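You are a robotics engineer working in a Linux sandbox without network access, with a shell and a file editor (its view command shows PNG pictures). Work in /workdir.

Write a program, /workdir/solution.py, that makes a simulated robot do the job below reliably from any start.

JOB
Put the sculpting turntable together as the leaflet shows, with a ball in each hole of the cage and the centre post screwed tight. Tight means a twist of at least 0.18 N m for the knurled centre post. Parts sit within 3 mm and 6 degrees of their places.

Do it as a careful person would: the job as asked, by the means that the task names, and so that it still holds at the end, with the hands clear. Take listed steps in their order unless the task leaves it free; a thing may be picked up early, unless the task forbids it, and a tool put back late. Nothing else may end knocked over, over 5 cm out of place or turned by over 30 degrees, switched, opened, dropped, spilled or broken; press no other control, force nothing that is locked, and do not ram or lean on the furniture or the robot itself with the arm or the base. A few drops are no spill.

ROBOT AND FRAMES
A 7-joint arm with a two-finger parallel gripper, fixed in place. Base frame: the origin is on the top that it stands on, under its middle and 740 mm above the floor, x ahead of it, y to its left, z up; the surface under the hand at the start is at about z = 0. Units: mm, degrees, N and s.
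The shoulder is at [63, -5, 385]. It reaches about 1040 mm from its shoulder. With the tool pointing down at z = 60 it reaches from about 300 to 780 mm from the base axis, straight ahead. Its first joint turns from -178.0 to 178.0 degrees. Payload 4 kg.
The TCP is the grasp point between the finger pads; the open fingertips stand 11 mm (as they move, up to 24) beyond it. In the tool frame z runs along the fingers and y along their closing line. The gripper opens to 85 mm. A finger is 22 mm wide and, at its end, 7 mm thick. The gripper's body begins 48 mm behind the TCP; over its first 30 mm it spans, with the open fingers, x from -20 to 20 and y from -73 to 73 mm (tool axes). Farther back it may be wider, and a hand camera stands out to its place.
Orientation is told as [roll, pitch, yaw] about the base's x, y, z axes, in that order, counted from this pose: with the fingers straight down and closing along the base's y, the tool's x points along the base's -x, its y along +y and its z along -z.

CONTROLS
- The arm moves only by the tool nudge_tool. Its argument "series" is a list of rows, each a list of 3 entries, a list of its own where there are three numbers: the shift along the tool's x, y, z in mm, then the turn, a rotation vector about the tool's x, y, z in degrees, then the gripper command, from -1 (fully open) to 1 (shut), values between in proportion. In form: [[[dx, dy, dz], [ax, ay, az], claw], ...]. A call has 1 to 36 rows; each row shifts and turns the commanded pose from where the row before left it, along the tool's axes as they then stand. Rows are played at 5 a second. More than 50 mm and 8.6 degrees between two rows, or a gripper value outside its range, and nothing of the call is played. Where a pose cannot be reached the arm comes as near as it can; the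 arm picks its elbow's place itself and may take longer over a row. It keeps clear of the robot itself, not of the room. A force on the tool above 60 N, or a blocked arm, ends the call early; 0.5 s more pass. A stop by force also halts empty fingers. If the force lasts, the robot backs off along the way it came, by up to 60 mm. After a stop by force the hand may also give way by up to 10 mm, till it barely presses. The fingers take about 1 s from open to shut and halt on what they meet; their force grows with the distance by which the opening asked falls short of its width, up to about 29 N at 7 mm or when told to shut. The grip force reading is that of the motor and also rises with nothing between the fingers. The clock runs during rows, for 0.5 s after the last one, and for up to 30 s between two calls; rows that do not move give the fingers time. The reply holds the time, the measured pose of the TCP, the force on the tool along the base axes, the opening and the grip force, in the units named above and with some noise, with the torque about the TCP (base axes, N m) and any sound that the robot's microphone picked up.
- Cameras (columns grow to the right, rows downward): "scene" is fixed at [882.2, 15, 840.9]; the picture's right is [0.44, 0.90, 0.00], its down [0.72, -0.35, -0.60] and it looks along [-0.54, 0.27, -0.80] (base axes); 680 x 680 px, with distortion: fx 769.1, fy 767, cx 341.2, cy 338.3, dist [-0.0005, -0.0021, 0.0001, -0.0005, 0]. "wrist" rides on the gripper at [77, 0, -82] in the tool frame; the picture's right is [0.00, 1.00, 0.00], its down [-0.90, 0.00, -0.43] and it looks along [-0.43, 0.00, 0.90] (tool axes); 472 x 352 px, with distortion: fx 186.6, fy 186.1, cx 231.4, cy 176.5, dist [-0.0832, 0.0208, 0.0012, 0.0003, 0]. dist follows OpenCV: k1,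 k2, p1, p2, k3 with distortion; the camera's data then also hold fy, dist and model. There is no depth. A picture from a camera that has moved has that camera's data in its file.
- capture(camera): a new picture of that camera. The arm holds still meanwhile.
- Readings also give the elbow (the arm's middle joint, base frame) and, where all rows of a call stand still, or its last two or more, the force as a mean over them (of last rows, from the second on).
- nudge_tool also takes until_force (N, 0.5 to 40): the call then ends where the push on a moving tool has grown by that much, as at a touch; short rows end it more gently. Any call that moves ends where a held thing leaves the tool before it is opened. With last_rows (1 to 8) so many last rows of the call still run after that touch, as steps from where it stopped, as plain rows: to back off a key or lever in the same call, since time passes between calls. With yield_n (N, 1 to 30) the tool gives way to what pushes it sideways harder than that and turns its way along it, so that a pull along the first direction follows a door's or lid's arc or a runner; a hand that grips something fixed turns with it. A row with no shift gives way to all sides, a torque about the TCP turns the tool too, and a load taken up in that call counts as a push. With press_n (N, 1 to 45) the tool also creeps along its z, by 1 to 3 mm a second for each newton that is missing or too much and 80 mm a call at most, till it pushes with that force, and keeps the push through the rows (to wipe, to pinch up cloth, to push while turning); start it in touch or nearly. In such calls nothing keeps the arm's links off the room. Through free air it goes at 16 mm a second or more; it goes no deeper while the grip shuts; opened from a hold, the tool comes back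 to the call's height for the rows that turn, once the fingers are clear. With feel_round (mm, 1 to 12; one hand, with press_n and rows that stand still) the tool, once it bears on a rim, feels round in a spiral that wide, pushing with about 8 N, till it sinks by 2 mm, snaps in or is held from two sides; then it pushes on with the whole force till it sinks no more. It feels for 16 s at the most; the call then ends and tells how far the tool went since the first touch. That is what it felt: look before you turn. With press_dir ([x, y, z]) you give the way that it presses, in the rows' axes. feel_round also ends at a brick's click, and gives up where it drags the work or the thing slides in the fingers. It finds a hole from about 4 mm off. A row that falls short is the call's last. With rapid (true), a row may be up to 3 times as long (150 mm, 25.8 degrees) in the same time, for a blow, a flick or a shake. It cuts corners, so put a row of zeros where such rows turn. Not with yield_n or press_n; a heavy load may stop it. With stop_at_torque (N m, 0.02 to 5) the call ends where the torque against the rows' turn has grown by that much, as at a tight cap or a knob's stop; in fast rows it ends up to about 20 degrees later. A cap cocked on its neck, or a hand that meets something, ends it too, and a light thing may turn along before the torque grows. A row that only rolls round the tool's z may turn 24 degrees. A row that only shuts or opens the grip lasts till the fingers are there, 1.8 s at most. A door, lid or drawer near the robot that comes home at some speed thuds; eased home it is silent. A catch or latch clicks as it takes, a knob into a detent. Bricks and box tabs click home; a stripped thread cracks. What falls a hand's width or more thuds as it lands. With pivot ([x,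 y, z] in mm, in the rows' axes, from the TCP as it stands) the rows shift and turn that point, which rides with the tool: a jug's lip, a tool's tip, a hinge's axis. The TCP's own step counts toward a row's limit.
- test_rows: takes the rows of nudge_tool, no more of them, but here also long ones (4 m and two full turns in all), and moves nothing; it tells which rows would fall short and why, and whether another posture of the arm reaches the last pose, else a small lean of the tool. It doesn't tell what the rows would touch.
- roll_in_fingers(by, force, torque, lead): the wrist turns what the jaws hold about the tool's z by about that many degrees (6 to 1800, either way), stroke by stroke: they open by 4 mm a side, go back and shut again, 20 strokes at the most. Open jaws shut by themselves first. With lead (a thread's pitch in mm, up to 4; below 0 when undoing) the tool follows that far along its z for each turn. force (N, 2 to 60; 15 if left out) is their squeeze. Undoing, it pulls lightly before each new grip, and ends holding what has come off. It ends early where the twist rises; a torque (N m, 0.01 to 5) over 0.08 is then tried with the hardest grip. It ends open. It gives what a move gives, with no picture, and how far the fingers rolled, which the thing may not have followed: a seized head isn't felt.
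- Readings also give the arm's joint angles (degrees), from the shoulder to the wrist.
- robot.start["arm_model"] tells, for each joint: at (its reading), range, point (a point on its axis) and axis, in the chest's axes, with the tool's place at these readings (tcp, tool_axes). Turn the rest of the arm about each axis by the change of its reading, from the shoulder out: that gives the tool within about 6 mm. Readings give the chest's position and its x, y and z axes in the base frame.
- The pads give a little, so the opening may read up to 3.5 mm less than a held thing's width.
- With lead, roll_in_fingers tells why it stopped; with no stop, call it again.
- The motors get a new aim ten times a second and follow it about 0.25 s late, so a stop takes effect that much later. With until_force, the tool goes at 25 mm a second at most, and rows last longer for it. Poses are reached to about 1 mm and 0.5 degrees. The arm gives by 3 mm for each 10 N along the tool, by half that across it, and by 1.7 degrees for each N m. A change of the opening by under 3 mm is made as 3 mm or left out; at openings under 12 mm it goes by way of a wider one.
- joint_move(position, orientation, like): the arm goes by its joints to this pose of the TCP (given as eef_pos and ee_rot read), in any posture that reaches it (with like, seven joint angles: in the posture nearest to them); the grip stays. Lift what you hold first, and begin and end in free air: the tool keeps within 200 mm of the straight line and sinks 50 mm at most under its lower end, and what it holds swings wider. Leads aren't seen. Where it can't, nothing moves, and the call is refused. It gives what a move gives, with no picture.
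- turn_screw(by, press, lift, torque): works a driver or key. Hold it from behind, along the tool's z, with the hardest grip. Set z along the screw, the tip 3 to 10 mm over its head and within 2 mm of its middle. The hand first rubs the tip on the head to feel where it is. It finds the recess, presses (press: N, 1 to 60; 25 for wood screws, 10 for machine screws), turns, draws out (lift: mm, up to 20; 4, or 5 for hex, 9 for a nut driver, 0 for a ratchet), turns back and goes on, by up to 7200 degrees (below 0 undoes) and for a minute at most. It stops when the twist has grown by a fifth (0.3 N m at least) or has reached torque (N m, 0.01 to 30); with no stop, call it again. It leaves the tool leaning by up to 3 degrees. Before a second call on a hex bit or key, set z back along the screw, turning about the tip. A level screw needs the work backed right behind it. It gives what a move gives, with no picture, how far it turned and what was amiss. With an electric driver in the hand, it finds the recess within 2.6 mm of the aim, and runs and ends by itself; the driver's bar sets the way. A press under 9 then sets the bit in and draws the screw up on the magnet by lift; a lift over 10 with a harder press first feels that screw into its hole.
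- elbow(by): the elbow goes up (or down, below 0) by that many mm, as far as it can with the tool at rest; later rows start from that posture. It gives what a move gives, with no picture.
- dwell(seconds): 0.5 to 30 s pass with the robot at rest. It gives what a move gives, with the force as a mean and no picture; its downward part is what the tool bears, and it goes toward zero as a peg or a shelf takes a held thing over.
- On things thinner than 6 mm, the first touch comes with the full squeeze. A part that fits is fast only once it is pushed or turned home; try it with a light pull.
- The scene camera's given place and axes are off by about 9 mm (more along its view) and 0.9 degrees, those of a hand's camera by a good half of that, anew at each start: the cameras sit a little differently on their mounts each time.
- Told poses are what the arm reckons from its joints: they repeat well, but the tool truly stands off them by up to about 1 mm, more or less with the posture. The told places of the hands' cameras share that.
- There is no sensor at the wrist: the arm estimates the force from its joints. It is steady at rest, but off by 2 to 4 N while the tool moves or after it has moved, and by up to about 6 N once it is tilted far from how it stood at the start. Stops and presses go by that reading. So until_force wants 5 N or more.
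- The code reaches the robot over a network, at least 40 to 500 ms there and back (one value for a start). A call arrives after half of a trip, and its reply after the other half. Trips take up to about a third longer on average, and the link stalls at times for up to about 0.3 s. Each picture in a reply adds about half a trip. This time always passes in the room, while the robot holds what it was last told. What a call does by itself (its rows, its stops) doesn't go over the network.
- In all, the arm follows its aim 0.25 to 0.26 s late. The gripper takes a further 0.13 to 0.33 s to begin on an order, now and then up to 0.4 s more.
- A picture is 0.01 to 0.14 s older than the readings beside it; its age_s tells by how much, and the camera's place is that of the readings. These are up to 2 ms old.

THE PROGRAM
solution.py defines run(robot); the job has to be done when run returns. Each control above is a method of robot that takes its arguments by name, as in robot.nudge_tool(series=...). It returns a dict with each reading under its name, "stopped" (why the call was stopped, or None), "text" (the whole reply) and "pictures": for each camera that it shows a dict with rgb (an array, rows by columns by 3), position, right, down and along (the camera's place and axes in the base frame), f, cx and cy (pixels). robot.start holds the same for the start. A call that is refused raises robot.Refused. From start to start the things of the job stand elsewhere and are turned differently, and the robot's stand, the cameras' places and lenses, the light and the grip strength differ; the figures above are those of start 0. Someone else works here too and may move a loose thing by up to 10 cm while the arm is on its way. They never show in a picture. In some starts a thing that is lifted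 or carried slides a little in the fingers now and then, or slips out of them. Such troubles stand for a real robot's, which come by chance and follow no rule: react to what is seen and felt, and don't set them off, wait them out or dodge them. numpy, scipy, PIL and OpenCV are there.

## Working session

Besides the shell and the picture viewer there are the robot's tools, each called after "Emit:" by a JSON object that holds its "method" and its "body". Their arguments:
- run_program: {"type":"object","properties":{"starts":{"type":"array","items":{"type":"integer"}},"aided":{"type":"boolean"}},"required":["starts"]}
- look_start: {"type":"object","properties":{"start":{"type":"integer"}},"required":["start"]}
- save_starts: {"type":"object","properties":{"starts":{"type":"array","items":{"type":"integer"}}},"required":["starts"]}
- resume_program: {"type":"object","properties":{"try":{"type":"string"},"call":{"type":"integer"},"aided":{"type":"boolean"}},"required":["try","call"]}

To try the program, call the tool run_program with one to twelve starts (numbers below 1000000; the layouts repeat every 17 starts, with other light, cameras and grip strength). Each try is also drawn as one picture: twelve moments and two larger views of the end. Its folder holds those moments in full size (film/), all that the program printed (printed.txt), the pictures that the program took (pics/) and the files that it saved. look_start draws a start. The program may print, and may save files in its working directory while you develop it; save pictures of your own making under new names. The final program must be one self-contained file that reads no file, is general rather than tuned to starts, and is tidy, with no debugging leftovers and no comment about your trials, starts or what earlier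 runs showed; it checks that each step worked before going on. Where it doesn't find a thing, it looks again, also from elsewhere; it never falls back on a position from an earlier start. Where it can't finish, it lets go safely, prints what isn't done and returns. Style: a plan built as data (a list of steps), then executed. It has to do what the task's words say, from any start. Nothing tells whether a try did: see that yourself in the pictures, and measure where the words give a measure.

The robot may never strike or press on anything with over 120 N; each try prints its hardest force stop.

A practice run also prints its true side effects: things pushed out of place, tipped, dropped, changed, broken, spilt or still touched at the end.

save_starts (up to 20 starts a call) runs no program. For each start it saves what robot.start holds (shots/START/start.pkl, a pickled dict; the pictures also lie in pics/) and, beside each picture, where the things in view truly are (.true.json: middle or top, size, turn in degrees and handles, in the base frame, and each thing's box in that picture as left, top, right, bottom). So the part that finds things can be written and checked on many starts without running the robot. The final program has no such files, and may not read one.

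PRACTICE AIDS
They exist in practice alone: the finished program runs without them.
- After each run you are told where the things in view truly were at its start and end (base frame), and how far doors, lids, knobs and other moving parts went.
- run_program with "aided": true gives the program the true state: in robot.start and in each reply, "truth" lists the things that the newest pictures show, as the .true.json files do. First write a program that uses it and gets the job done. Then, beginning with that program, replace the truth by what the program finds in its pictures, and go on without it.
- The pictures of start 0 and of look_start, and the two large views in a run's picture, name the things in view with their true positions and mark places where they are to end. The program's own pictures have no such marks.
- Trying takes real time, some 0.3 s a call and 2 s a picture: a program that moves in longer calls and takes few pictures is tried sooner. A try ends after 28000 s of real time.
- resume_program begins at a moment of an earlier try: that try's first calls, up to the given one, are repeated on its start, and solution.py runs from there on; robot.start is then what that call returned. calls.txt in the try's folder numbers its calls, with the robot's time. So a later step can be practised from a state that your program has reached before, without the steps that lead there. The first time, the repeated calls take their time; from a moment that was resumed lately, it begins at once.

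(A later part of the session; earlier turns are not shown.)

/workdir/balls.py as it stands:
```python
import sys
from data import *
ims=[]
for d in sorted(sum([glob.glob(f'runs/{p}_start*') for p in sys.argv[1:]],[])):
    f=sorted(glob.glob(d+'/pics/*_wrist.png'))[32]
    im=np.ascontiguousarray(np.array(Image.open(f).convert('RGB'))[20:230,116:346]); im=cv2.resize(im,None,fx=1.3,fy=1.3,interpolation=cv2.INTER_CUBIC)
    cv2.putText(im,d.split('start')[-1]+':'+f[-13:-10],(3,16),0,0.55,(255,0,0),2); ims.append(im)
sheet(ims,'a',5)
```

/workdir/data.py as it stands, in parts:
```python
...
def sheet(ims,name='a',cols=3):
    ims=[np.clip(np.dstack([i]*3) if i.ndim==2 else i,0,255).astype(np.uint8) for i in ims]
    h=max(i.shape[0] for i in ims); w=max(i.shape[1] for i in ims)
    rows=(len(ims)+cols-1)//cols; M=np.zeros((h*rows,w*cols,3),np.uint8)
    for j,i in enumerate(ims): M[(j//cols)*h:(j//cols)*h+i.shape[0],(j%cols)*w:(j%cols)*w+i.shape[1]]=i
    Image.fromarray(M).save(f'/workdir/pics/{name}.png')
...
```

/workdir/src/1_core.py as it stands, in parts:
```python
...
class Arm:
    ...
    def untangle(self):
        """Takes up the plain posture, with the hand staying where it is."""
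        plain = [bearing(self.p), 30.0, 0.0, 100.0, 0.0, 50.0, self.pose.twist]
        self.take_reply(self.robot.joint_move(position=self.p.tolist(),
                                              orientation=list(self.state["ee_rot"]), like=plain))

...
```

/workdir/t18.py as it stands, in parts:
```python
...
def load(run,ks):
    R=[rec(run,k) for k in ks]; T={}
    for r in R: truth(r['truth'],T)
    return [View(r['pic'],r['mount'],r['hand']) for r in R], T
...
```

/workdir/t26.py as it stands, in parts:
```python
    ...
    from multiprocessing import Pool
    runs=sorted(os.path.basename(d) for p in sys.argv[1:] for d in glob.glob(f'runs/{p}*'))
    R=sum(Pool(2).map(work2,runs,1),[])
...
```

Emit:
{"method": "run_program", "body": {"starts": [111,112,113,114,115,116,117,118]}}

```text
start 111: the program ran to its end; ended at 657 s after 302 calls; force stops 0; side effects: none; picture: runs/029_start111/film.png
truly, at the start (base frame, mm): white ball cage middle [245.0, 223.0, 20.0], turned 0.0 degrees; steel ball middle [565.0, 168.0, 31.0], turned 0.0 degrees; steel ball middle [610.0, 168.0, 31.0], turned 0.0 degrees; steel ball middle [655.0, 168.0, 31.0], turned 0.0 degrees; steel ball middle [565.0, 218.0, 31.0], turned 0.0 degrees; steel ball middle [610.0, 218.0, 31.0], turned 0.0 degrees; steel ball middle [655.0, 218.0, 31.0], turned 0.0 degrees; aluminium turntable plate middle [635.0, 333.0, 22.0], turned 0.0 degrees; bronze bush middle [301.0, 350.0, 23.0], turned 67.0 degrees; knurled centre post middle [176.0, 370.0, 23.0], turned 95.0 degrees; blue turntable foot middle [430.0, 268.0, 48.0], turned 0.0 degrees; turntable parts board middle [430.0, 268.0, 12.0], turned 0.0 degrees; turntable leaflet middle [430.0, 535.0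, 133.0], turned 0.0 degrees
truly, at the end (base frame, mm): aluminium turntable plate middle [430.0, 269.0, 53.0], turned 6.0 degrees; bronze bush middle [429.0, 269.0, 62.0], turned 48.0 degrees; knurled centre post middle [430.0, 268.0, 108.0], turned -48.0 degrees; blue turntable foot middle [430.0, 268.0, 48.0], turned 0.0 degrees; turntable parts board middle [430.0, 268.0, 12.0], turned 0.0 degrees; turntable leaflet middle [430.0, 535.0, 133.0], turned 0.0 degrees
The post bore a twist of 0.37 N m.
The turntable is put together.

start 112: the program ran to its end; ended at 714 s after 296 calls; force stops 0; side effects: none; picture: runs/029_start112/film.png
truly, at the start (base frame, mm): white ball cage middle [245.0, 223.0, 20.0], turned 0.0 degrees; steel ball middle [565.0, 168.0, 31.0], turned 0.0 degrees; steel ball middle [610.0, 168.0, 31.0], turned 0.0 degrees; steel ball middle [655.0, 168.0, 31.0], turned 0.0 degrees; steel ball middle [565.0, 218.0, 31.0], turned 0.0 degrees; steel ball middle [610.0, 218.0, 31.0], turned 0.0 degrees; steel ball middle [655.0, 218.0, 31.0], turned 0.0 degrees; aluminium turntable plate middle [635.0, 333.0, 22.0], turned 0.0 degrees; bronze bush middle [496.0, 387.0, 23.0], turned -146.0 degrees; knurled centre post middle [133.0, 365.0, 23.0], turned -86.0 degrees
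truly, at the end (base frame, mm): white ball cage middle [430.0, 269.0, 42.0], turned -15.0 degrees; aluminium turntable plate middle [430.0, 269.0, 53.0], turned 6.0 degrees; bronze bush middle [430.0, 269.0, 62.0], turned -152.0 degrees; knurled centre post middle [430.0, 269.0, 108.0], turned 7.0 degrees; blue turntable foot middle [430.0, 269.0, 48.0], turned 0.0 degrees; turntable parts board middle [430.0, 268.0, 12.0], turned 0.0 degrees; turntable leaflet middle [430.0, 535.0, 133.0], turned 0.0 degrees
The post bore a twist of 0.32 N m.
The turntable is put together.

start 113: the program ran to its end; ended at 687 s after 307 calls; force stops 0; side effects: none; picture: runs/029_start113/film.png
truly, at the start (base frame, mm): white ball cage middle [245.0, 273.0, 20.0], turned 0.0 degrees; steel ball middle [565.0, 218.0, 31.0], turned 0.0 degrees; steel ball middle [610.0, 218.0, 31.0], turned 0.0 degrees; steel ball middle [655.0, 218.0, 31.0], turned 0.0 degrees; steel ball middle [565.0, 268.0, 31.0], turned 0.0 degrees; steel ball middle [610.0, 268.0, 31.0], turned 0.0 degrees; steel ball middle [655.0, 268.0, 31.0], turned 0.0 degrees; aluminium turntable plate middle [635.0, 383.0, 22.0], turned 0.0 degrees; bronze bush middle [234.0, 423.0, 23.0], turned 67.0 degrees; knurled centre post middle [100.0, 400.0, 11.0], turned 178.0 degrees; blue turntable foot middle [430.0, 318.0, 48.0], turned 0.0 degrees; turntable parts board middle [430.0, 318.0, 12.0], turned 0.0 degrees
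truly, at the end (base frame, mm): aluminium turntable plate middle [429.0, 317.0, 53.0], turned 7.0 degrees; bronze bush middle [429.0, 318.0, 62.0], turned 39.0 degrees; knurled centre post middle [430.0, 318.0, 108.0], turned -123.0 degrees; blue turntable foot middle [430.0, 318.0, 48.0], turned 0.0 degrees; turntable parts board middle [430.0, 318.0, 12.0], turned 0.0 degrees; turntable leaflet middle [430.0, 585.0, 133.0], turned 0.0 degrees
The post bore a twist of 0.32 N m.
The turntable is put together.

start 114: the program ran to its end; ended at 713 s after 300 calls; force stops 0; side effects: none; picture: runs/029_start114/film.png
truly, at the start (base frame, mm): white ball cage middle [195.0, 273.0, 20.0], turned 0.0 degrees; steel ball middle [515.0, 218.0, 31.0], turned 0.0 degrees; steel ball middle [560.0, 218.0, 31.0], turned 0.0 degrees; steel ball middle [605.0, 218.0, 31.0], turned 0.0 degrees; steel ball middle [515.0, 268.0, 31.0], turned 0.0 degrees; steel ball middle [560.0, 268.0, 31.0], turned 0.0 degrees; steel ball middle [605.0, 268.0, 31.0], turned 0.0 degrees; aluminium turntable plate middle [585.0, 383.0, 22.0], turned 0.0 degrees; bronze bush middle [261.0, 408.0, 23.0], turned -80.0 degrees; knurled centre post middle [68.0, 439.0, 17.0], turned -157.0 degrees
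truly, at the end (base frame, mm): aluminium turntable plate middle [381.0, 317.0, 53.0], turned 9.0 degrees; bronze bush middle [380.0, 317.0, 62.0], turned -100.0 degrees; knurled centre post middle [380.0, 318.0, 108.0], turned 14.0 degrees; blue turntable foot middle [380.0, 318.0, 48.0], turned -1.0 degrees; turntable parts board middle [380.0, 318.0, 12.0], turned 0.0 degrees; turntable leaflet middle [441.0, 583.0, 133.0], turned 1.0 degrees
The post bore a twist of 0.34 N m.
The turntable is put together.

start 115: the program ran to its end; ended at 753 s after 349 calls; force stops 0; side effects: none; picture: runs/029_start115/film.png
truly, at the start (base frame, mm): white ball cage middle [245.0, 223.0, 20.0], turned 0.0 degrees; steel ball middle [565.0, 168.0, 31.0], turned 0.0 degrees; steel ball middle [610.0, 168.0, 31.0], turned 0.0 degrees; steel ball middle [655.0, 168.0, 31.0], turned 0.0 degrees; steel ball middle [565.0, 218.0, 31.0], turned 0.0 degrees; steel ball middle [610.0, 218.0, 31.0], turned 0.0 degrees; steel ball middle [655.0, 218.0, 31.0], turned 0.0 degrees; aluminium turntable plate middle [635.0, 333.0, 22.0], turned 0.0 degrees; bronze bush middle [449.0, 387.0, 23.0], turned -146.0 degrees; knurled centre post middle [189.0, 410.0, 20.0], turned 86.0 degrees; turntable leaflet middle [430.0, 535.0, 133.0], turned 0.0 degrees; blue turntable foot middle [430.0, 268.0, 48.0], turned 0.0 degrees; turntable parts board middle [430.0, 268.0, 12.0], turned 0.0 degrees
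truly, at the end (base frame, mm): aluminium turntable plate middle [432.0, 268.0, 53.0], turned 2.0 degrees; bronze bush middle [432.0, 268.0, 62.0], turned -157.0 degrees; knurled centre post middle [432.0, 268.0, 108.0], turned -103.0 degrees; blue turntable foot middle [432.0, 268.0, 48.0], turned -3.0 degrees; turntable parts board middle [430.0, 268.0, 12.0], turned 0.0 degrees; turntable leaflet middle [430.0, 535.0, 133.0], turned 0.0 degrees
centre post stood on its head: the part slipped out of the fingers
The post bore a twist of 0.35 N m.
The turntable is put together.

start 116: the program ran to its end; ended at 648 s after 300 calls; force stops 0; side effects: none; picture: runs/029_start116/film.png
truly, at the start (base frame, mm): white ball cage middle [245.0, 223.0, 20.0], turned 0.0 degrees; steel ball middle [565.0, 168.0, 31.0], turned 0.0 degrees; steel ball middle [610.0, 168.0, 31.0], turned 0.0 degrees; steel ball middle [655.0, 168.0, 31.0], turned 0.0 degrees; steel ball middle [565.0, 218.0, 31.0], turned 0.0 degrees; steel ball middle [610.0, 218.0, 31.0], turned 0.0 degrees; steel ball middle [655.0, 218.0, 31.0], turned 0.0 degrees; aluminium turntable plate middle [635.0, 333.0, 22.0], turned 0.0 degrees; bronze bush middle [312.0, 345.0, 23.0], turned 178.0 degrees; knurled centre post middle [200.0, 392.0, 23.0], turned -13.0 degrees; blue turntable foot middle [430.0, 268.0, 48.0], turned 0.0 degrees; turntable parts board middle [430.0, 268.0, 12.0], turned 0.0 degrees
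truly, at the end (base frame, mm): aluminium turntable plate middle [431.0, 267.0, 53.0], turned 4.0 degrees; bronze bush middle [431.0, 266.0, 62.0], turned 179.0 degrees; knurled centre post middle [430.0, 267.0, 108.0], turned -59.0 degrees; blue turntable foot middle [430.0, 267.0, 48.0], turned -1.0 degrees; turntable parts board middle [430.0, 268.0, 12.0], turned 0.0 degrees; turntable leaflet middle [430.0, 535.0, 133.0], turned 0.0 degrees
The post bore a twist of 0.39 N m.
The turntable is put together.

start 117: the program ran to its end; ended at 645 s after 291 calls; force stops 0; side effects: none; picture: runs/029_start117/film.png
truly, at the start (base frame, mm): white ball cage middle [195.0, 273.0, 20.0], turned 0.0 degrees; steel ball middle [515.0, 218.0, 31.0], turned 0.0 degrees; steel ball middle [560.0, 218.0, 31.0], turned 0.0 degrees; steel ball middle [605.0, 218.0, 31.0], turned 0.0 degrees; steel ball middle [515.0, 268.0, 31.0], turned 0.0 degrees; steel ball middle [560.0, 268.0, 31.0], turned 0.0 degrees; steel ball middle [605.0, 268.0, 31.0], turned 0.0 degrees; aluminium turntable plate middle [585.0, 383.0, 22.0], turned 0.0 degrees; bronze bush middle [224.0, 431.0, 23.0], turned 38.0 degrees; knurled centre post middle [117.0, 431.0, 23.0], turned 165.0 degrees; turntable leaflet middle [380.0, 585.0, 133.0], turned 0.0 degrees; blue turntable foot middle [380.0, 318.0, 48.0], turned 0.0 degrees; turntable parts board middle [380.0, 318.0, 12.0], turned 0.0 degrees
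truly, at the end (base frame, mm): aluminium turntable plate middle [377.0, 317.0, 53.0], turned 5.0 degrees; bronze bush middle [377.0, 317.0, 62.0], turned 10.0 degrees; knurled centre post middle [377.0, 317.0, 108.0], turned 5.0 degrees; blue turntable foot middle [377.0, 317.0, 48.0], turned -4.0 degrees; turntable parts board middle [380.0, 318.0, 12.0], turned 0.0 degrees; turntable leaflet middle [380.0, 585.0, 133.0], turned 0.0 degrees
The post bore a twist of 0.35 N m.
The turntable is put together.

start 118: the program ran to its end; ended at 703 s after 297 calls; force stops 0; side effects: none; picture: runs/029_start118/film.png
truly, at the start (base frame, mm): white ball cage middle [195.0, 273.0, 20.0], turned 0.0 degrees; steel ball middle [515.0, 218.0, 31.0], turned 0.0 degrees; steel ball middle [560.0, 218.0, 31.0], turned 0.0 degrees; steel ball middle [605.0, 218.0, 31.0], turned 0.0 degrees; steel ball middle [515.0, 268.0, 31.0], turned 0.0 degrees; steel ball middle [560.0, 268.0, 31.0], turned 0.0 degrees; steel ball middle [605.0, 268.0, 31.0], turned 0.0 degrees; aluminium turntable plate middle [536.0, 376.0, 22.0], turned -2.0 degrees; bronze bush middle [180.0, 427.0, 23.0], turned -179.0 degrees; knurled centre post middle [81.0, 423.0, 18.0], turned -154.0 degrees; blue turntable foot middle [380.0, 318.0, 48.0], turned 0.0 degrees; turntable parts board middle [380.0, 318.0, 12.0], turned 0.0 degrees; turntable leaflet middle [380.0, 585.0, 133.0], turned 0.0 degrees
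truly, at the end (base frame, mm): aluminium turntable plate middle [381.0, 318.0, 53.0], turned 5.0 degrees; bronze bush middle [381.0, 317.0, 62.0], turned 158.0 degrees; knurled centre post middle [380.0, 318.0, 108.0], turned 16.0 degrees; blue turntable foot middle [380.0, 318.0, 48.0], turned 0.0 degrees; turntable parts board middle [380.0, 318.0, 12.0], turned 0.0 degrees; turntable leaflet middle [380.0, 585.0, 133.0], turned 0.0 degrees
cage over the spindle: the part slipped out of the fingers
The post bore a twist of 0.32 N m.
The turntable is put together.
```

```bash
cd /workdir; python3 balls.py 029; grep -hi "force" runs/02[89]_*/printed.txt | sort | uniq -c | head
```

```text
(no output)
```

View /workdir/pics/a.png

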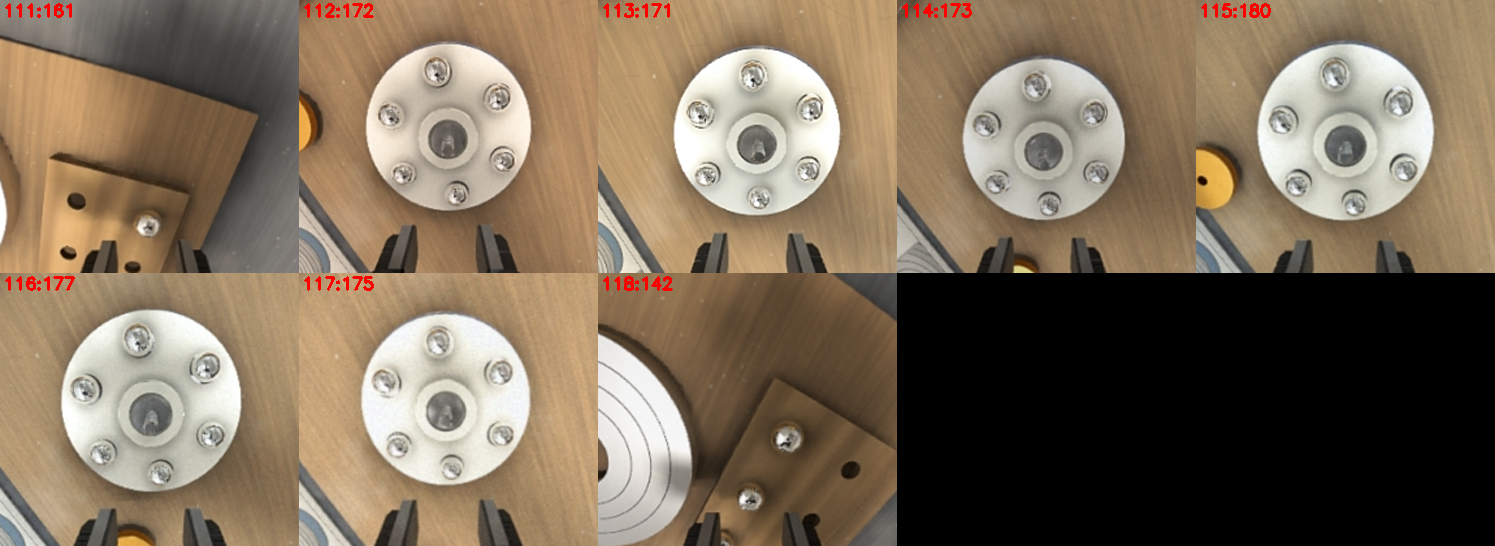

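Emit:
{"method": "run_program", "body": {"starts": [5021,17403,88114,230777,412009,555123,601456,734290,800017,912345,47711,3999]}}

```text
start 5021: the program ran to its end; ended at 728 s after 342 calls; force stops 0; side effects: none; picture: runs/030_start5021/film.png
truly, at the start (base frame, mm): white ball cage middle [248.0, 173.0, 20.0], turned 171.0 degrees; steel ball middle [565.0, 168.0, 31.0], turned 0.0 degrees; steel ball middle [610.0, 168.0, 31.0], turned 0.0 degrees; steel ball middle [655.0, 168.0, 31.0], turned 0.0 degrees; steel ball middle [565.0, 218.0, 31.0], turned 0.0 degrees; steel ball middle [610.0, 218.0, 31.0], turned 0.0 degrees; steel ball middle [655.0, 218.0, 31.0], turned 0.0 degrees; aluminium turntable plate middle [635.0, 333.0, 22.0], turned 0.0 degrees; bronze bush middle [304.0, 300.0, 23.0], turned -138.0 degrees; knurled centre post middle [86.0, 340.0, 11.0], turned 176.0 degrees; blue turntable foot middle [430.0, 268.0, 48.0], turned 0.0 degrees; turntable parts board middle [430.0, 268.0, 12.0], turned 0.0 degrees
truly, at the end (base frame, mm): white ball cage middle [430.0, 268.0, 42.0], turned 163.0 degrees; aluminium turntable plate middle [429.0, 269.0, 53.0], turned 2.0 degrees; bronze bush middle [429.0, 268.0, 62.0], turned -131.0 degrees; knurled centre post middle [429.0, 268.0, 108.0], turned 82.0 degrees; blue turntable foot middle [429.0, 268.0, 48.0], turned 0.0 degrees; turntable parts board middle [430.0, 268.0, 12.0], turned 0.0 degrees; turntable leaflet middle [430.0, 535.0, 133.0], turned 0.0 degrees
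centre post onto the stud: the part slipped out of the fingers
The post bore a twist of 0.39 N m.
The turntable is put together.

start 17403: the program ran to its end; ended at 685 s after 312 calls; force stops 0; side effects: none; picture: runs/030_start17403/film.png
truly, at the start (base frame, mm): white ball cage middle [195.0, 273.0, 20.0], turned 0.0 degrees; steel ball middle [515.0, 218.0, 31.0], turned 0.0 degrees; steel ball middle [560.0, 218.0, 31.0], turned 0.0 degrees; steel ball middle [605.0, 218.0, 31.0], turned 0.0 degrees; steel ball middle [515.0, 268.0, 31.0], turned 0.0 degrees; steel ball middle [560.0, 268.0, 31.0], turned 0.0 degrees; steel ball middle [605.0, 268.0, 31.0], turned 0.0 degrees; aluminium turntable plate middle [585.0, 383.0, 22.0], turned 0.0 degrees; bronze bush middle [261.0, 408.0, 23.0], turned -80.0 degrees; knurled centre post middle [68.0, 439.0, 17.0], turned -157.0 degrees; blue turntable foot middle [380.0, 318.0, 48.0], turned 0.0 degrees; turntable parts board middle [380.0, 318.0, 12.0], turned 0.0 degrees; turntable leaflet middle [441.0, 583.0, 133.0], turned 1.0 degrees
truly, at the end (base frame, mm): aluminium turntable plate middle [379.0, 318.0, 53.0], turned 9.0 degrees; bronze bush middle [379.0, 317.0, 62.0], turned -100.0 degrees; knurled centre post middle [379.0, 318.0, 108.0], turned 14.0 degrees; blue turntable foot middle [379.0, 318.0, 48.0], turned -1.0 degrees; turntable parts board middle [380.0, 318.0, 12.0], turned 0.0 degrees; turntable leaflet middle [441.0, 583.0, 133.0], turned 1.0 degrees
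The post bore a twist of 0.37 N m.
The turntable is put together.

start 88114: the program ran to its end; ended at 670 s after 304 calls; force stops 0; side effects: none; picture: runs/030_start88114/film.png
truly, at the start (base frame, mm): white ball cage middle [245.0, 173.0, 20.0], turned 0.0 degrees; steel ball middle [565.0, 118.0, 31.0], turned 0.0 degrees; steel ball middle [610.0, 118.0, 31.0], turned 0.0 degrees; steel ball middle [655.0, 118.0, 31.0], turned 0.0 degrees; steel ball middle [565.0, 168.0, 31.0], turned 0.0 degrees; steel ball middle [610.0, 168.0, 31.0], turned 0.0 degrees; steel ball middle [655.0, 168.0, 31.0], turned 0.0 degrees; aluminium turntable plate middle [616.0, 284.0, 22.0], turned 163.0 degrees; bronze bush middle [396.0, 341.0, 23.0], turned 104.0 degrees; knurled centre post middle [129.0, 311.0, 17.0], turned 156.0 degrees; turntable leaflet middle [430.0, 485.0, 133.0], turned 0.0 degrees; blue turntable foot middle [430.0, 218.0, 48.0], turned 0.0 degrees; turntable parts board middle [430.0, 218.0, 12.0], turned 0.0 degrees
truly, at the end (base frame, mm): aluminium turntable plate middle [429.0, 218.0, 53.0], turned 166.0 degrees; bronze bush middle [429.0, 218.0, 62.0], turned 68.0 degrees; knurled centre post middle [429.0, 218.0, 108.0], turned -40.0 degrees; blue turntable foot middle [429.0, 218.0, 48.0], turned 0.0 degrees; turntable parts board middle [430.0, 218.0, 12.0], turned 0.0 degrees; turntable leaflet middle [430.0, 485.0, 133.0], turned 0.0 degrees
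The post bore a twist of 0.35 N m.
The turntable is put together.

start 230777: the program ran to its end; ended at 706 s after 307 calls; force stops 0; side effects: none; picture: runs/030_start230777/film.png
truly, at the start (base frame, mm): white ball cage middle [245.0, 223.0, 20.0], turned 0.0 degrees; steel ball middle [565.0, 168.0, 31.0], turned 0.0 degrees; steel ball middle [610.0, 168.0, 31.0], turned 0.0 degrees; steel ball middle [655.0, 168.0, 31.0], turned 0.0 degrees; steel ball middle [565.0, 218.0, 31.0], turned 0.0 degrees; steel ball middle [610.0, 218.0, 31.0], turned 0.0 degrees; steel ball middle [655.0, 218.0, 31.0], turned 0.0 degrees; aluminium turntable plate middle [635.0, 333.0, 22.0], turned 0.0 degrees; bronze bush middle [270.0, 378.0, 23.0], turned 72.0 degrees; knurled centre post middle [173.0, 371.0, 23.0], turned 119.0 degrees; blue turntable foot middle [430.0, 268.0, 48.0], turned 0.0 degrees; turntable parts board middle [430.0, 268.0, 12.0], turned 0.0 degrees; turntable leaflet middle [430.0, 535.0, 133.0], turned 0.0 degrees
truly, at the end (base frame, mm): aluminium turntable plate middle [430.0, 268.0, 53.0], turned 4.0 degrees; bronze bush middle [430.0, 269.0, 62.0], turned 50.0 degrees; knurled centre post middle [430.0, 268.0, 108.0], turned 8.0 degrees; blue turntable foot middle [430.0, 268.0, 48.0], turned 0.0 degrees; turntable parts board middle [430.0, 268.0, 12.0], turned 0.0 degrees; turntable leaflet middle [430.0, 535.0, 133.0], turned 0.0 degrees
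The post bore a twist of 0.37 N m.
The turntable is put together.

start 412009: the program ran to its end; ended at 678 s after 301 calls; force stops 0; side effects: none; picture: runs/030_start412009/film.png
truly, at the start (base frame, mm): white ball cage middle [245.0, 223.0, 20.0], turned 0.0 degrees; steel ball middle [565.0, 168.0, 31.0], turned 0.0 degrees; steel ball middle [610.0, 168.0, 31.0], turned 0.0 degrees; steel ball middle [655.0, 168.0, 31.0], turned 0.0 degrees; steel ball middle [565.0, 218.0, 31.0], turned 0.0 degrees; steel ball middle [610.0, 218.0, 31.0], turned 0.0 degrees; steel ball middle [655.0, 218.0, 31.0], turned 0.0 degrees; aluminium turntable plate middle [635.0, 333.0, 22.0], turned 0.0 degrees; bronze bush middle [312.0, 345.0, 23.0], turned 178.0 degrees; knurled centre post middle [200.0, 392.0, 23.0], turned -13.0 degrees
truly, at the end (base frame, mm): aluminium turntable plate middle [428.0, 266.0, 53.0], turned 3.0 degrees; bronze bush middle [428.0, 266.0, 62.0], turned -169.0 degrees; knurled centre post middle [428.0, 267.0, 108.0], turned -42.0 degrees; blue turntable foot middle [428.0, 267.0, 48.0], turned -2.0 degrees; turntable parts board middle [430.0, 268.0, 12.0], turned 0.0 degrees; turntable leaflet middle [430.0, 535.0, 133.0], turned 0.0 degrees
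centre post onto the stud: the part slipped out of the fingers
The post bore a twist of 0.31 N m.
The turntable is put together.

start 555123: the program ran to its end; ended at 780 s after 308 calls; force stops 0; side effects: none; picture: runs/030_start555123/film.png
truly, at the start (base frame, mm): white ball cage middle [195.0, 273.0, 20.0], turned 0.0 degrees; steel ball middle [515.0, 218.0, 31.0], turned 0.0 degrees; steel ball middle [560.0, 218.0, 31.0], turned 0.0 degrees; steel ball middle [605.0, 218.0, 31.0], turned 0.0 degrees; steel ball middle [515.0, 268.0, 31.0], turned 0.0 degrees; steel ball middle [560.0, 268.0, 31.0], turned 0.0 degrees; steel ball middle [605.0, 268.0, 31.0], turned 0.0 degrees; aluminium turntable plate middle [585.0, 383.0, 22.0], turned 0.0 degrees; bronze bush middle [185.0, 423.0, 23.0], turned 9.0 degrees; knurled centre post middle [61.0, 450.0, 17.0], turned 139.0 degrees; turntable leaflet middle [380.0, 585.0, 133.0], turned 0.0 degrees; blue turntable foot middle [380.0, 318.0, 48.0], turned 0.0 degrees; turntable parts board middle [380.0, 318.0, 12.0], turned 0.0 degrees
truly, at the end (base frame, mm): aluminium turntable plate middle [377.0, 317.0, 53.0], turned 7.0 degrees; bronze bush middle [377.0, 318.0, 62.0], turned -25.0 degrees; knurled centre post middle [377.0, 317.0, 108.0], turned 14.0 degrees; blue turntable foot middle [377.0, 317.0, 48.0], turned -2.0 degrees; turntable parts board middle [380.0, 318.0, 12.0], turned 0.0 degrees; turntable leaflet middle [380.0, 585.0, 133.0], turned 0.0 degrees
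cage over the spindle: the part slipped out of the fingers
The post bore a twist of 0.33 N m.
The turntable is put together.

start 601456: the program ran to its end; ended at 675 s after 309 calls; force stops 0; side effects: none; picture: runs/030_start601456/film.png
truly, at the start (base frame, mm): white ball cage middle [245.0, 223.0, 20.0], turned 0.0 degrees; steel ball middle [565.0, 168.0, 31.0], turned 0.0 degrees; steel ball middle [610.0, 168.0, 31.0], turned 0.0 degrees; steel ball middle [655.0, 168.0, 31.0], turned 0.0 degrees; steel ball middle [565.0, 218.0, 31.0], turned 0.0 degrees; steel ball middle [610.0, 218.0, 31.0], turned 0.0 degrees; steel ball middle [655.0, 218.0, 31.0], turned 0.0 degrees; aluminium turntable plate middle [635.0, 333.0, 22.0], turned 0.0 degrees; bronze bush middle [449.0, 387.0, 23.0], turned -146.0 degrees; knurled centre post middle [189.0, 410.0, 20.0], turned 86.0 degrees
truly, at the end (base frame, mm): aluminium turntable plate middle [429.0, 268.0, 53.0], turned 6.0 degrees; bronze bush middle [429.0, 268.0, 62.0], turned -167.0 degrees; knurled centre post middle [430.0, 268.0, 108.0], turned 4.0 degrees; blue turntable foot middle [430.0, 268.0, 48.0], turned 0.0 degrees; turntable parts board middle [430.0, 268.0, 12.0], turned 0.0 degrees; turntable leaflet middle [430.0, 535.0, 133.0], turned 0.0 degrees
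The post bore a twist of 0.37 N m.
The turntable is put together.

start 734290: the program ran to its end; ended at 674 s after 301 calls; force stops 0; side effects: none; picture: runs/030_start734290/film.png
truly, at the start (base frame, mm): white ball cage middle [245.0, 223.0, 20.0], turned 0.0 degrees; steel ball middle [565.0, 168.0, 31.0], turned 0.0 degrees; steel ball middle [610.0, 168.0, 31.0], turned 0.0 degrees; steel ball middle [655.0, 168.0, 31.0], turned 0.0 degrees; steel ball middle [565.0, 218.0, 31.0], turned 0.0 degrees; steel ball middle [610.0, 218.0, 31.0], turned 0.0 degrees; steel ball middle [655.0, 218.0, 31.0], turned 0.0 degrees; aluminium turntable plate middle [635.0, 333.0, 22.0], turned 0.0 degrees; bronze bush middle [301.0, 350.0, 23.0], turned 67.0 degrees; knurled centre post middle [176.0, 369.0, 23.0], turned 95.0 degrees; turntable leaflet middle [430.0, 535.0, 133.0], turned 0.0 degrees
truly, at the end (base frame, mm): aluminium turntable plate middle [430.0, 268.0, 53.0], turned 4.0 degrees; bronze bush middle [431.0, 268.0, 62.0], turned 46.0 degrees; knurled centre post middle [431.0, 268.0, 108.0], turned -32.0 degrees; blue turntable foot middle [431.0, 268.0, 48.0], turned -2.0 degrees; turntable parts board middle [430.0, 268.0, 12.0], turned 0.0 degrees; turntable leaflet middle [430.0, 535.0, 133.0], turned 0.0 degrees
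The post bore a twist of 0.35 N m.
The turntable is put together.

start 800017: the program ran to its end; ended at 626 s after 285 calls; force stops 0; side effects: none; picture: runs/030_start800017/film.png
truly, at the start (base frame, mm): white ball cage middle [245.0, 223.0, 20.0], turned 0.0 degrees; steel ball middle [565.0, 168.0, 31.0], turned 0.0 degrees; steel ball middle [610.0, 168.0, 31.0], turned 0.0 degrees; steel ball middle [655.0, 168.0, 31.0], turned 0.0 degrees; steel ball middle [565.0, 218.0, 31.0], turned 0.0 degrees; steel ball middle [610.0, 218.0, 31.0], turned 0.0 degrees; steel ball middle [655.0, 218.0, 31.0], turned 0.0 degrees; aluminium turntable plate middle [635.0, 333.0, 22.0], turned 0.0 degrees; bronze bush middle [312.0, 345.0, 23.0], turned 178.0 degrees; knurled centre post middle [199.0, 393.0, 23.0], turned -13.0 degrees; blue turntable foot middle [430.0, 268.0, 48.0], turned 0.0 degrees; turntable parts board middle [430.0, 268.0, 12.0], turned 0.0 degrees
truly, at the end (base frame, mm): aluminium turntable plate middle [429.0, 269.0, 53.0], turned 5.0 degrees; bronze bush middle [429.0, 269.0, 62.0], turned -167.0 degrees; knurled centre post middle [430.0, 269.0, 108.0], turned -39.0 degrees; blue turntable foot middle [430.0, 269.0, 48.0], turned 0.0 degrees; turntable parts board middle [430.0, 268.0, 12.0], turned 0.0 degrees; turntable leaflet middle [430.0, 535.0, 133.0], turned 0.0 degrees
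The post bore a twist of 0.38 N m.
The turntable is put together.

start 912345: the program ran to its end; ended at 673 s after 307 calls; force stops 0; side effects: none; picture: runs/030_start912345/film.png
truly, at the start (base frame, mm): white ball cage middle [248.0, 173.0, 20.0], turned 171.0 degrees; steel ball middle [565.0, 168.0, 31.0], turned 0.0 degrees; steel ball middle [610.0, 168.0, 31.0], turned 0.0 degrees; steel ball middle [655.0, 168.0, 31.0], turned 0.0 degrees; steel ball middle [565.0, 218.0, 31.0], turned 0.0 degrees; steel ball middle [610.0, 218.0, 31.0], turned 0.0 degrees; steel ball middle [655.0, 218.0, 31.0], turned 0.0 degrees; aluminium turntable plate middle [635.0, 333.0, 22.0], turned 0.0 degrees; bronze bush middle [304.0, 300.0, 23.0], turned -138.0 degrees; knurled centre post middle [86.0, 340.0, 11.0], turned 176.0 degrees; blue turntable foot middle [430.0, 268.0, 48.0], turned 0.0 degrees; turntable parts board middle [430.0, 268.0, 12.0], turned 0.0 degrees
truly, at the end (base frame, mm): aluminium turntable plate middle [428.0, 267.0, 53.0], turned 6.0 degrees; bronze bush middle [428.0, 268.0, 62.0], turned -134.0 degrees; knurled centre post middle [428.0, 267.0, 108.0], turned 47.0 degrees; blue turntable foot middle [428.0, 267.0, 48.0], turned -2.0 degrees; turntable parts board middle [430.0, 268.0, 12.0], turned 0.0 degrees; turntable leaflet middle [430.0, 535.0, 133.0], turned 0.0 degrees
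The post bore a twist of 0.34 N m.
The turntable is put together.

start 47711: the program ran to its end; ended at 650 s after 298 calls; force stops 0; side effects: none; picture: runs/030_start47711/film.png
truly, at the start (base frame, mm): white ball cage middle [245.0, 223.0, 20.0], turned 0.0 degrees; steel ball middle [565.0, 168.0, 31.0], turned 0.0 degrees; steel ball middle [610.0, 168.0, 31.0], turned 0.0 degrees; steel ball middle [655.0, 168.0, 31.0], turned 0.0 degrees; steel ball middle [565.0, 218.0, 31.0], turned 0.0 degrees; steel ball middle [610.0, 218.0, 31.0], turned 0.0 degrees; steel ball middle [655.0, 218.0, 31.0], turned 0.0 degrees; aluminium turntable plate middle [635.0, 333.0, 22.0], turned 0.0 degrees; bronze bush middle [301.0, 350.0, 23.0], turned 67.0 degrees; knurled centre post middle [176.0, 370.0, 23.0], turned 95.0 degrees; blue turntable foot middle [430.0, 268.0, 48.0], turned 0.0 degrees; turntable parts board middle [430.0, 268.0, 12.0], turned 0.0 degrees; turntable leaflet middle [430.0, 535.0, 133.0], turned 0.0 degrees
truly, at the end (base frame, mm): aluminium turntable plate middle [429.0, 268.0, 53.0], turned 3.0 degrees; bronze bush middle [430.0, 268.0, 62.0], turned 47.0 degrees; knurled centre post middle [430.0, 268.0, 108.0], turned -31.0 degrees; blue turntable foot middle [430.0, 268.0, 48.0], turned 0.0 degrees; turntable parts board middle [430.0, 268.0, 12.0], turned 0.0 degrees; turntable leaflet middle [430.0, 535.0, 133.0], turned 0.0 degrees
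The post bore a twist of 0.34 N m.
The turntable is put together.

start 3999: the program ran to its end; ended at 729 s after 315 calls; force stops 0; side effects: none; picture: runs/030_start3999/film.png
truly, at the start (base frame, mm): white ball cage middle [245.0, 273.0, 20.0], turned 0.0 degrees; steel ball middle [565.0, 218.0, 31.0], turned 0.0 degrees; steel ball middle [610.0, 218.0, 31.0], turned 0.0 degrees; steel ball middle [655.0, 218.0, 31.0], turned 0.0 degrees; steel ball middle [565.0, 268.0, 31.0], turned 0.0 degrees; steel ball middle [610.0, 268.0, 31.0], turned 0.0 degrees; steel ball middle [655.0, 268.0, 31.0], turned 0.0 degrees; aluminium turntable plate middle [635.0, 383.0, 22.0], turned 0.0 degrees; bronze bush middle [219.0, 435.0, 23.0], turned 122.0 degrees; knurled centre post middle [141.0, 453.0, 21.0], turned 92.0 degrees; blue turntable foot middle [430.0, 318.0, 48.0], turned 0.0 degrees; turntable parts board middle [430.0, 318.0, 12.0], turned 0.0 degrees
truly, at the end (base frame, mm): aluminium turntable plate middle [432.0, 318.0, 53.0], turned 6.0 degrees; bronze bush middle [432.0, 317.0, 62.0], turned 93.0 degrees; knurled centre post middle [431.0, 317.0, 108.0], turned -51.0 degrees; blue turntable foot middle [431.0, 317.0, 48.0], turned 0.0 degrees; turntable parts board middle [430.0, 318.0, 12.0], turned 0.0 degrees; turntable leaflet middle [430.0, 585.0, 133.0], turned 0.0 degrees
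The post bore a twist of 0.32 N m.
The turntable is put together.
```

```bash
cd /workdir; cat > balls.py <<'E'
import sys
from data import *
ims=[]
for d in sorted(sum([glob.glob(f'runs/{p}') for p in sys.argv[1:]],[])):
    F=sorted(glob.glob(d+'/pics/*_wrist.png')); Z=[json.load(open(f[:-3]+'json'))['position'][2] for f in F]
    k=[i for i in range(20,len(F)) if abs(Z[i]-222)<3 and abs(Z[i-1]-177)<2.2][-1]; f=F[k]
    im=np.ascontiguousarray(np.array(Image.open(f).convert('RGB'))[30:210,136:326]); im=cv2.resize(im,None,fx=1.1,fy=1.1,interpolation=cv2.INTER_CUBIC)
    cv2.putText(im,d.split('start')[-1]+':'+f[-13:-10],(3,16),0,0.55,(255,0,0),2); ims.append(im)
sheet(ims,'a',7)
E
python3 balls.py 029_start111 029_start118 '030_*'
```

```text
(no output)
```

View /workdir/pics/a.png

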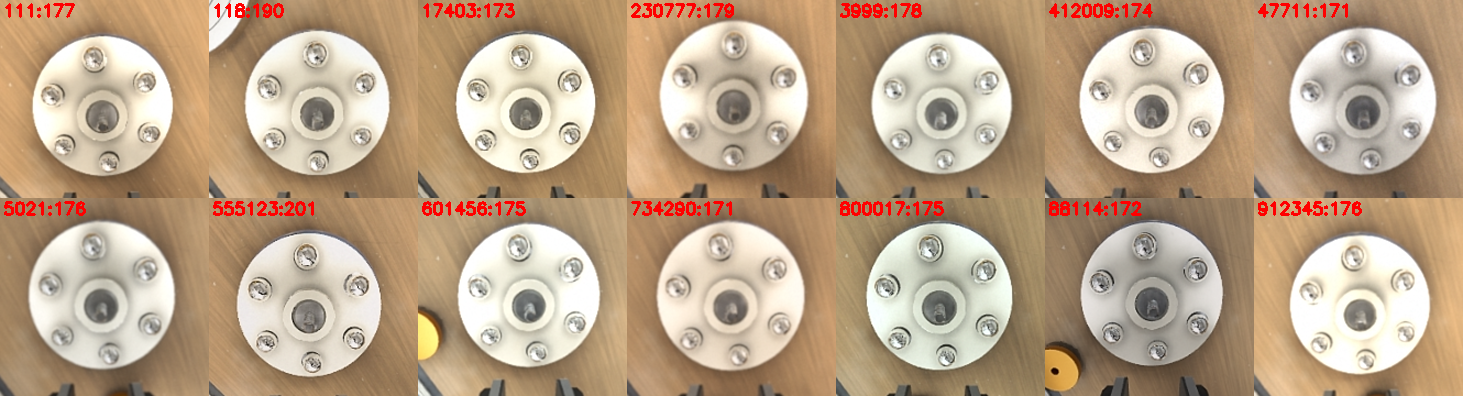

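```bash
cd /workdir && cmp solution.py solution_028.py && echo same && python3 -m py_compile solution.py && wc -l solution.py && grep -nE "truth|open\(|pickle|imwrite|np\.save" solution.py | head
```

```text
same
1767 solution.py
```

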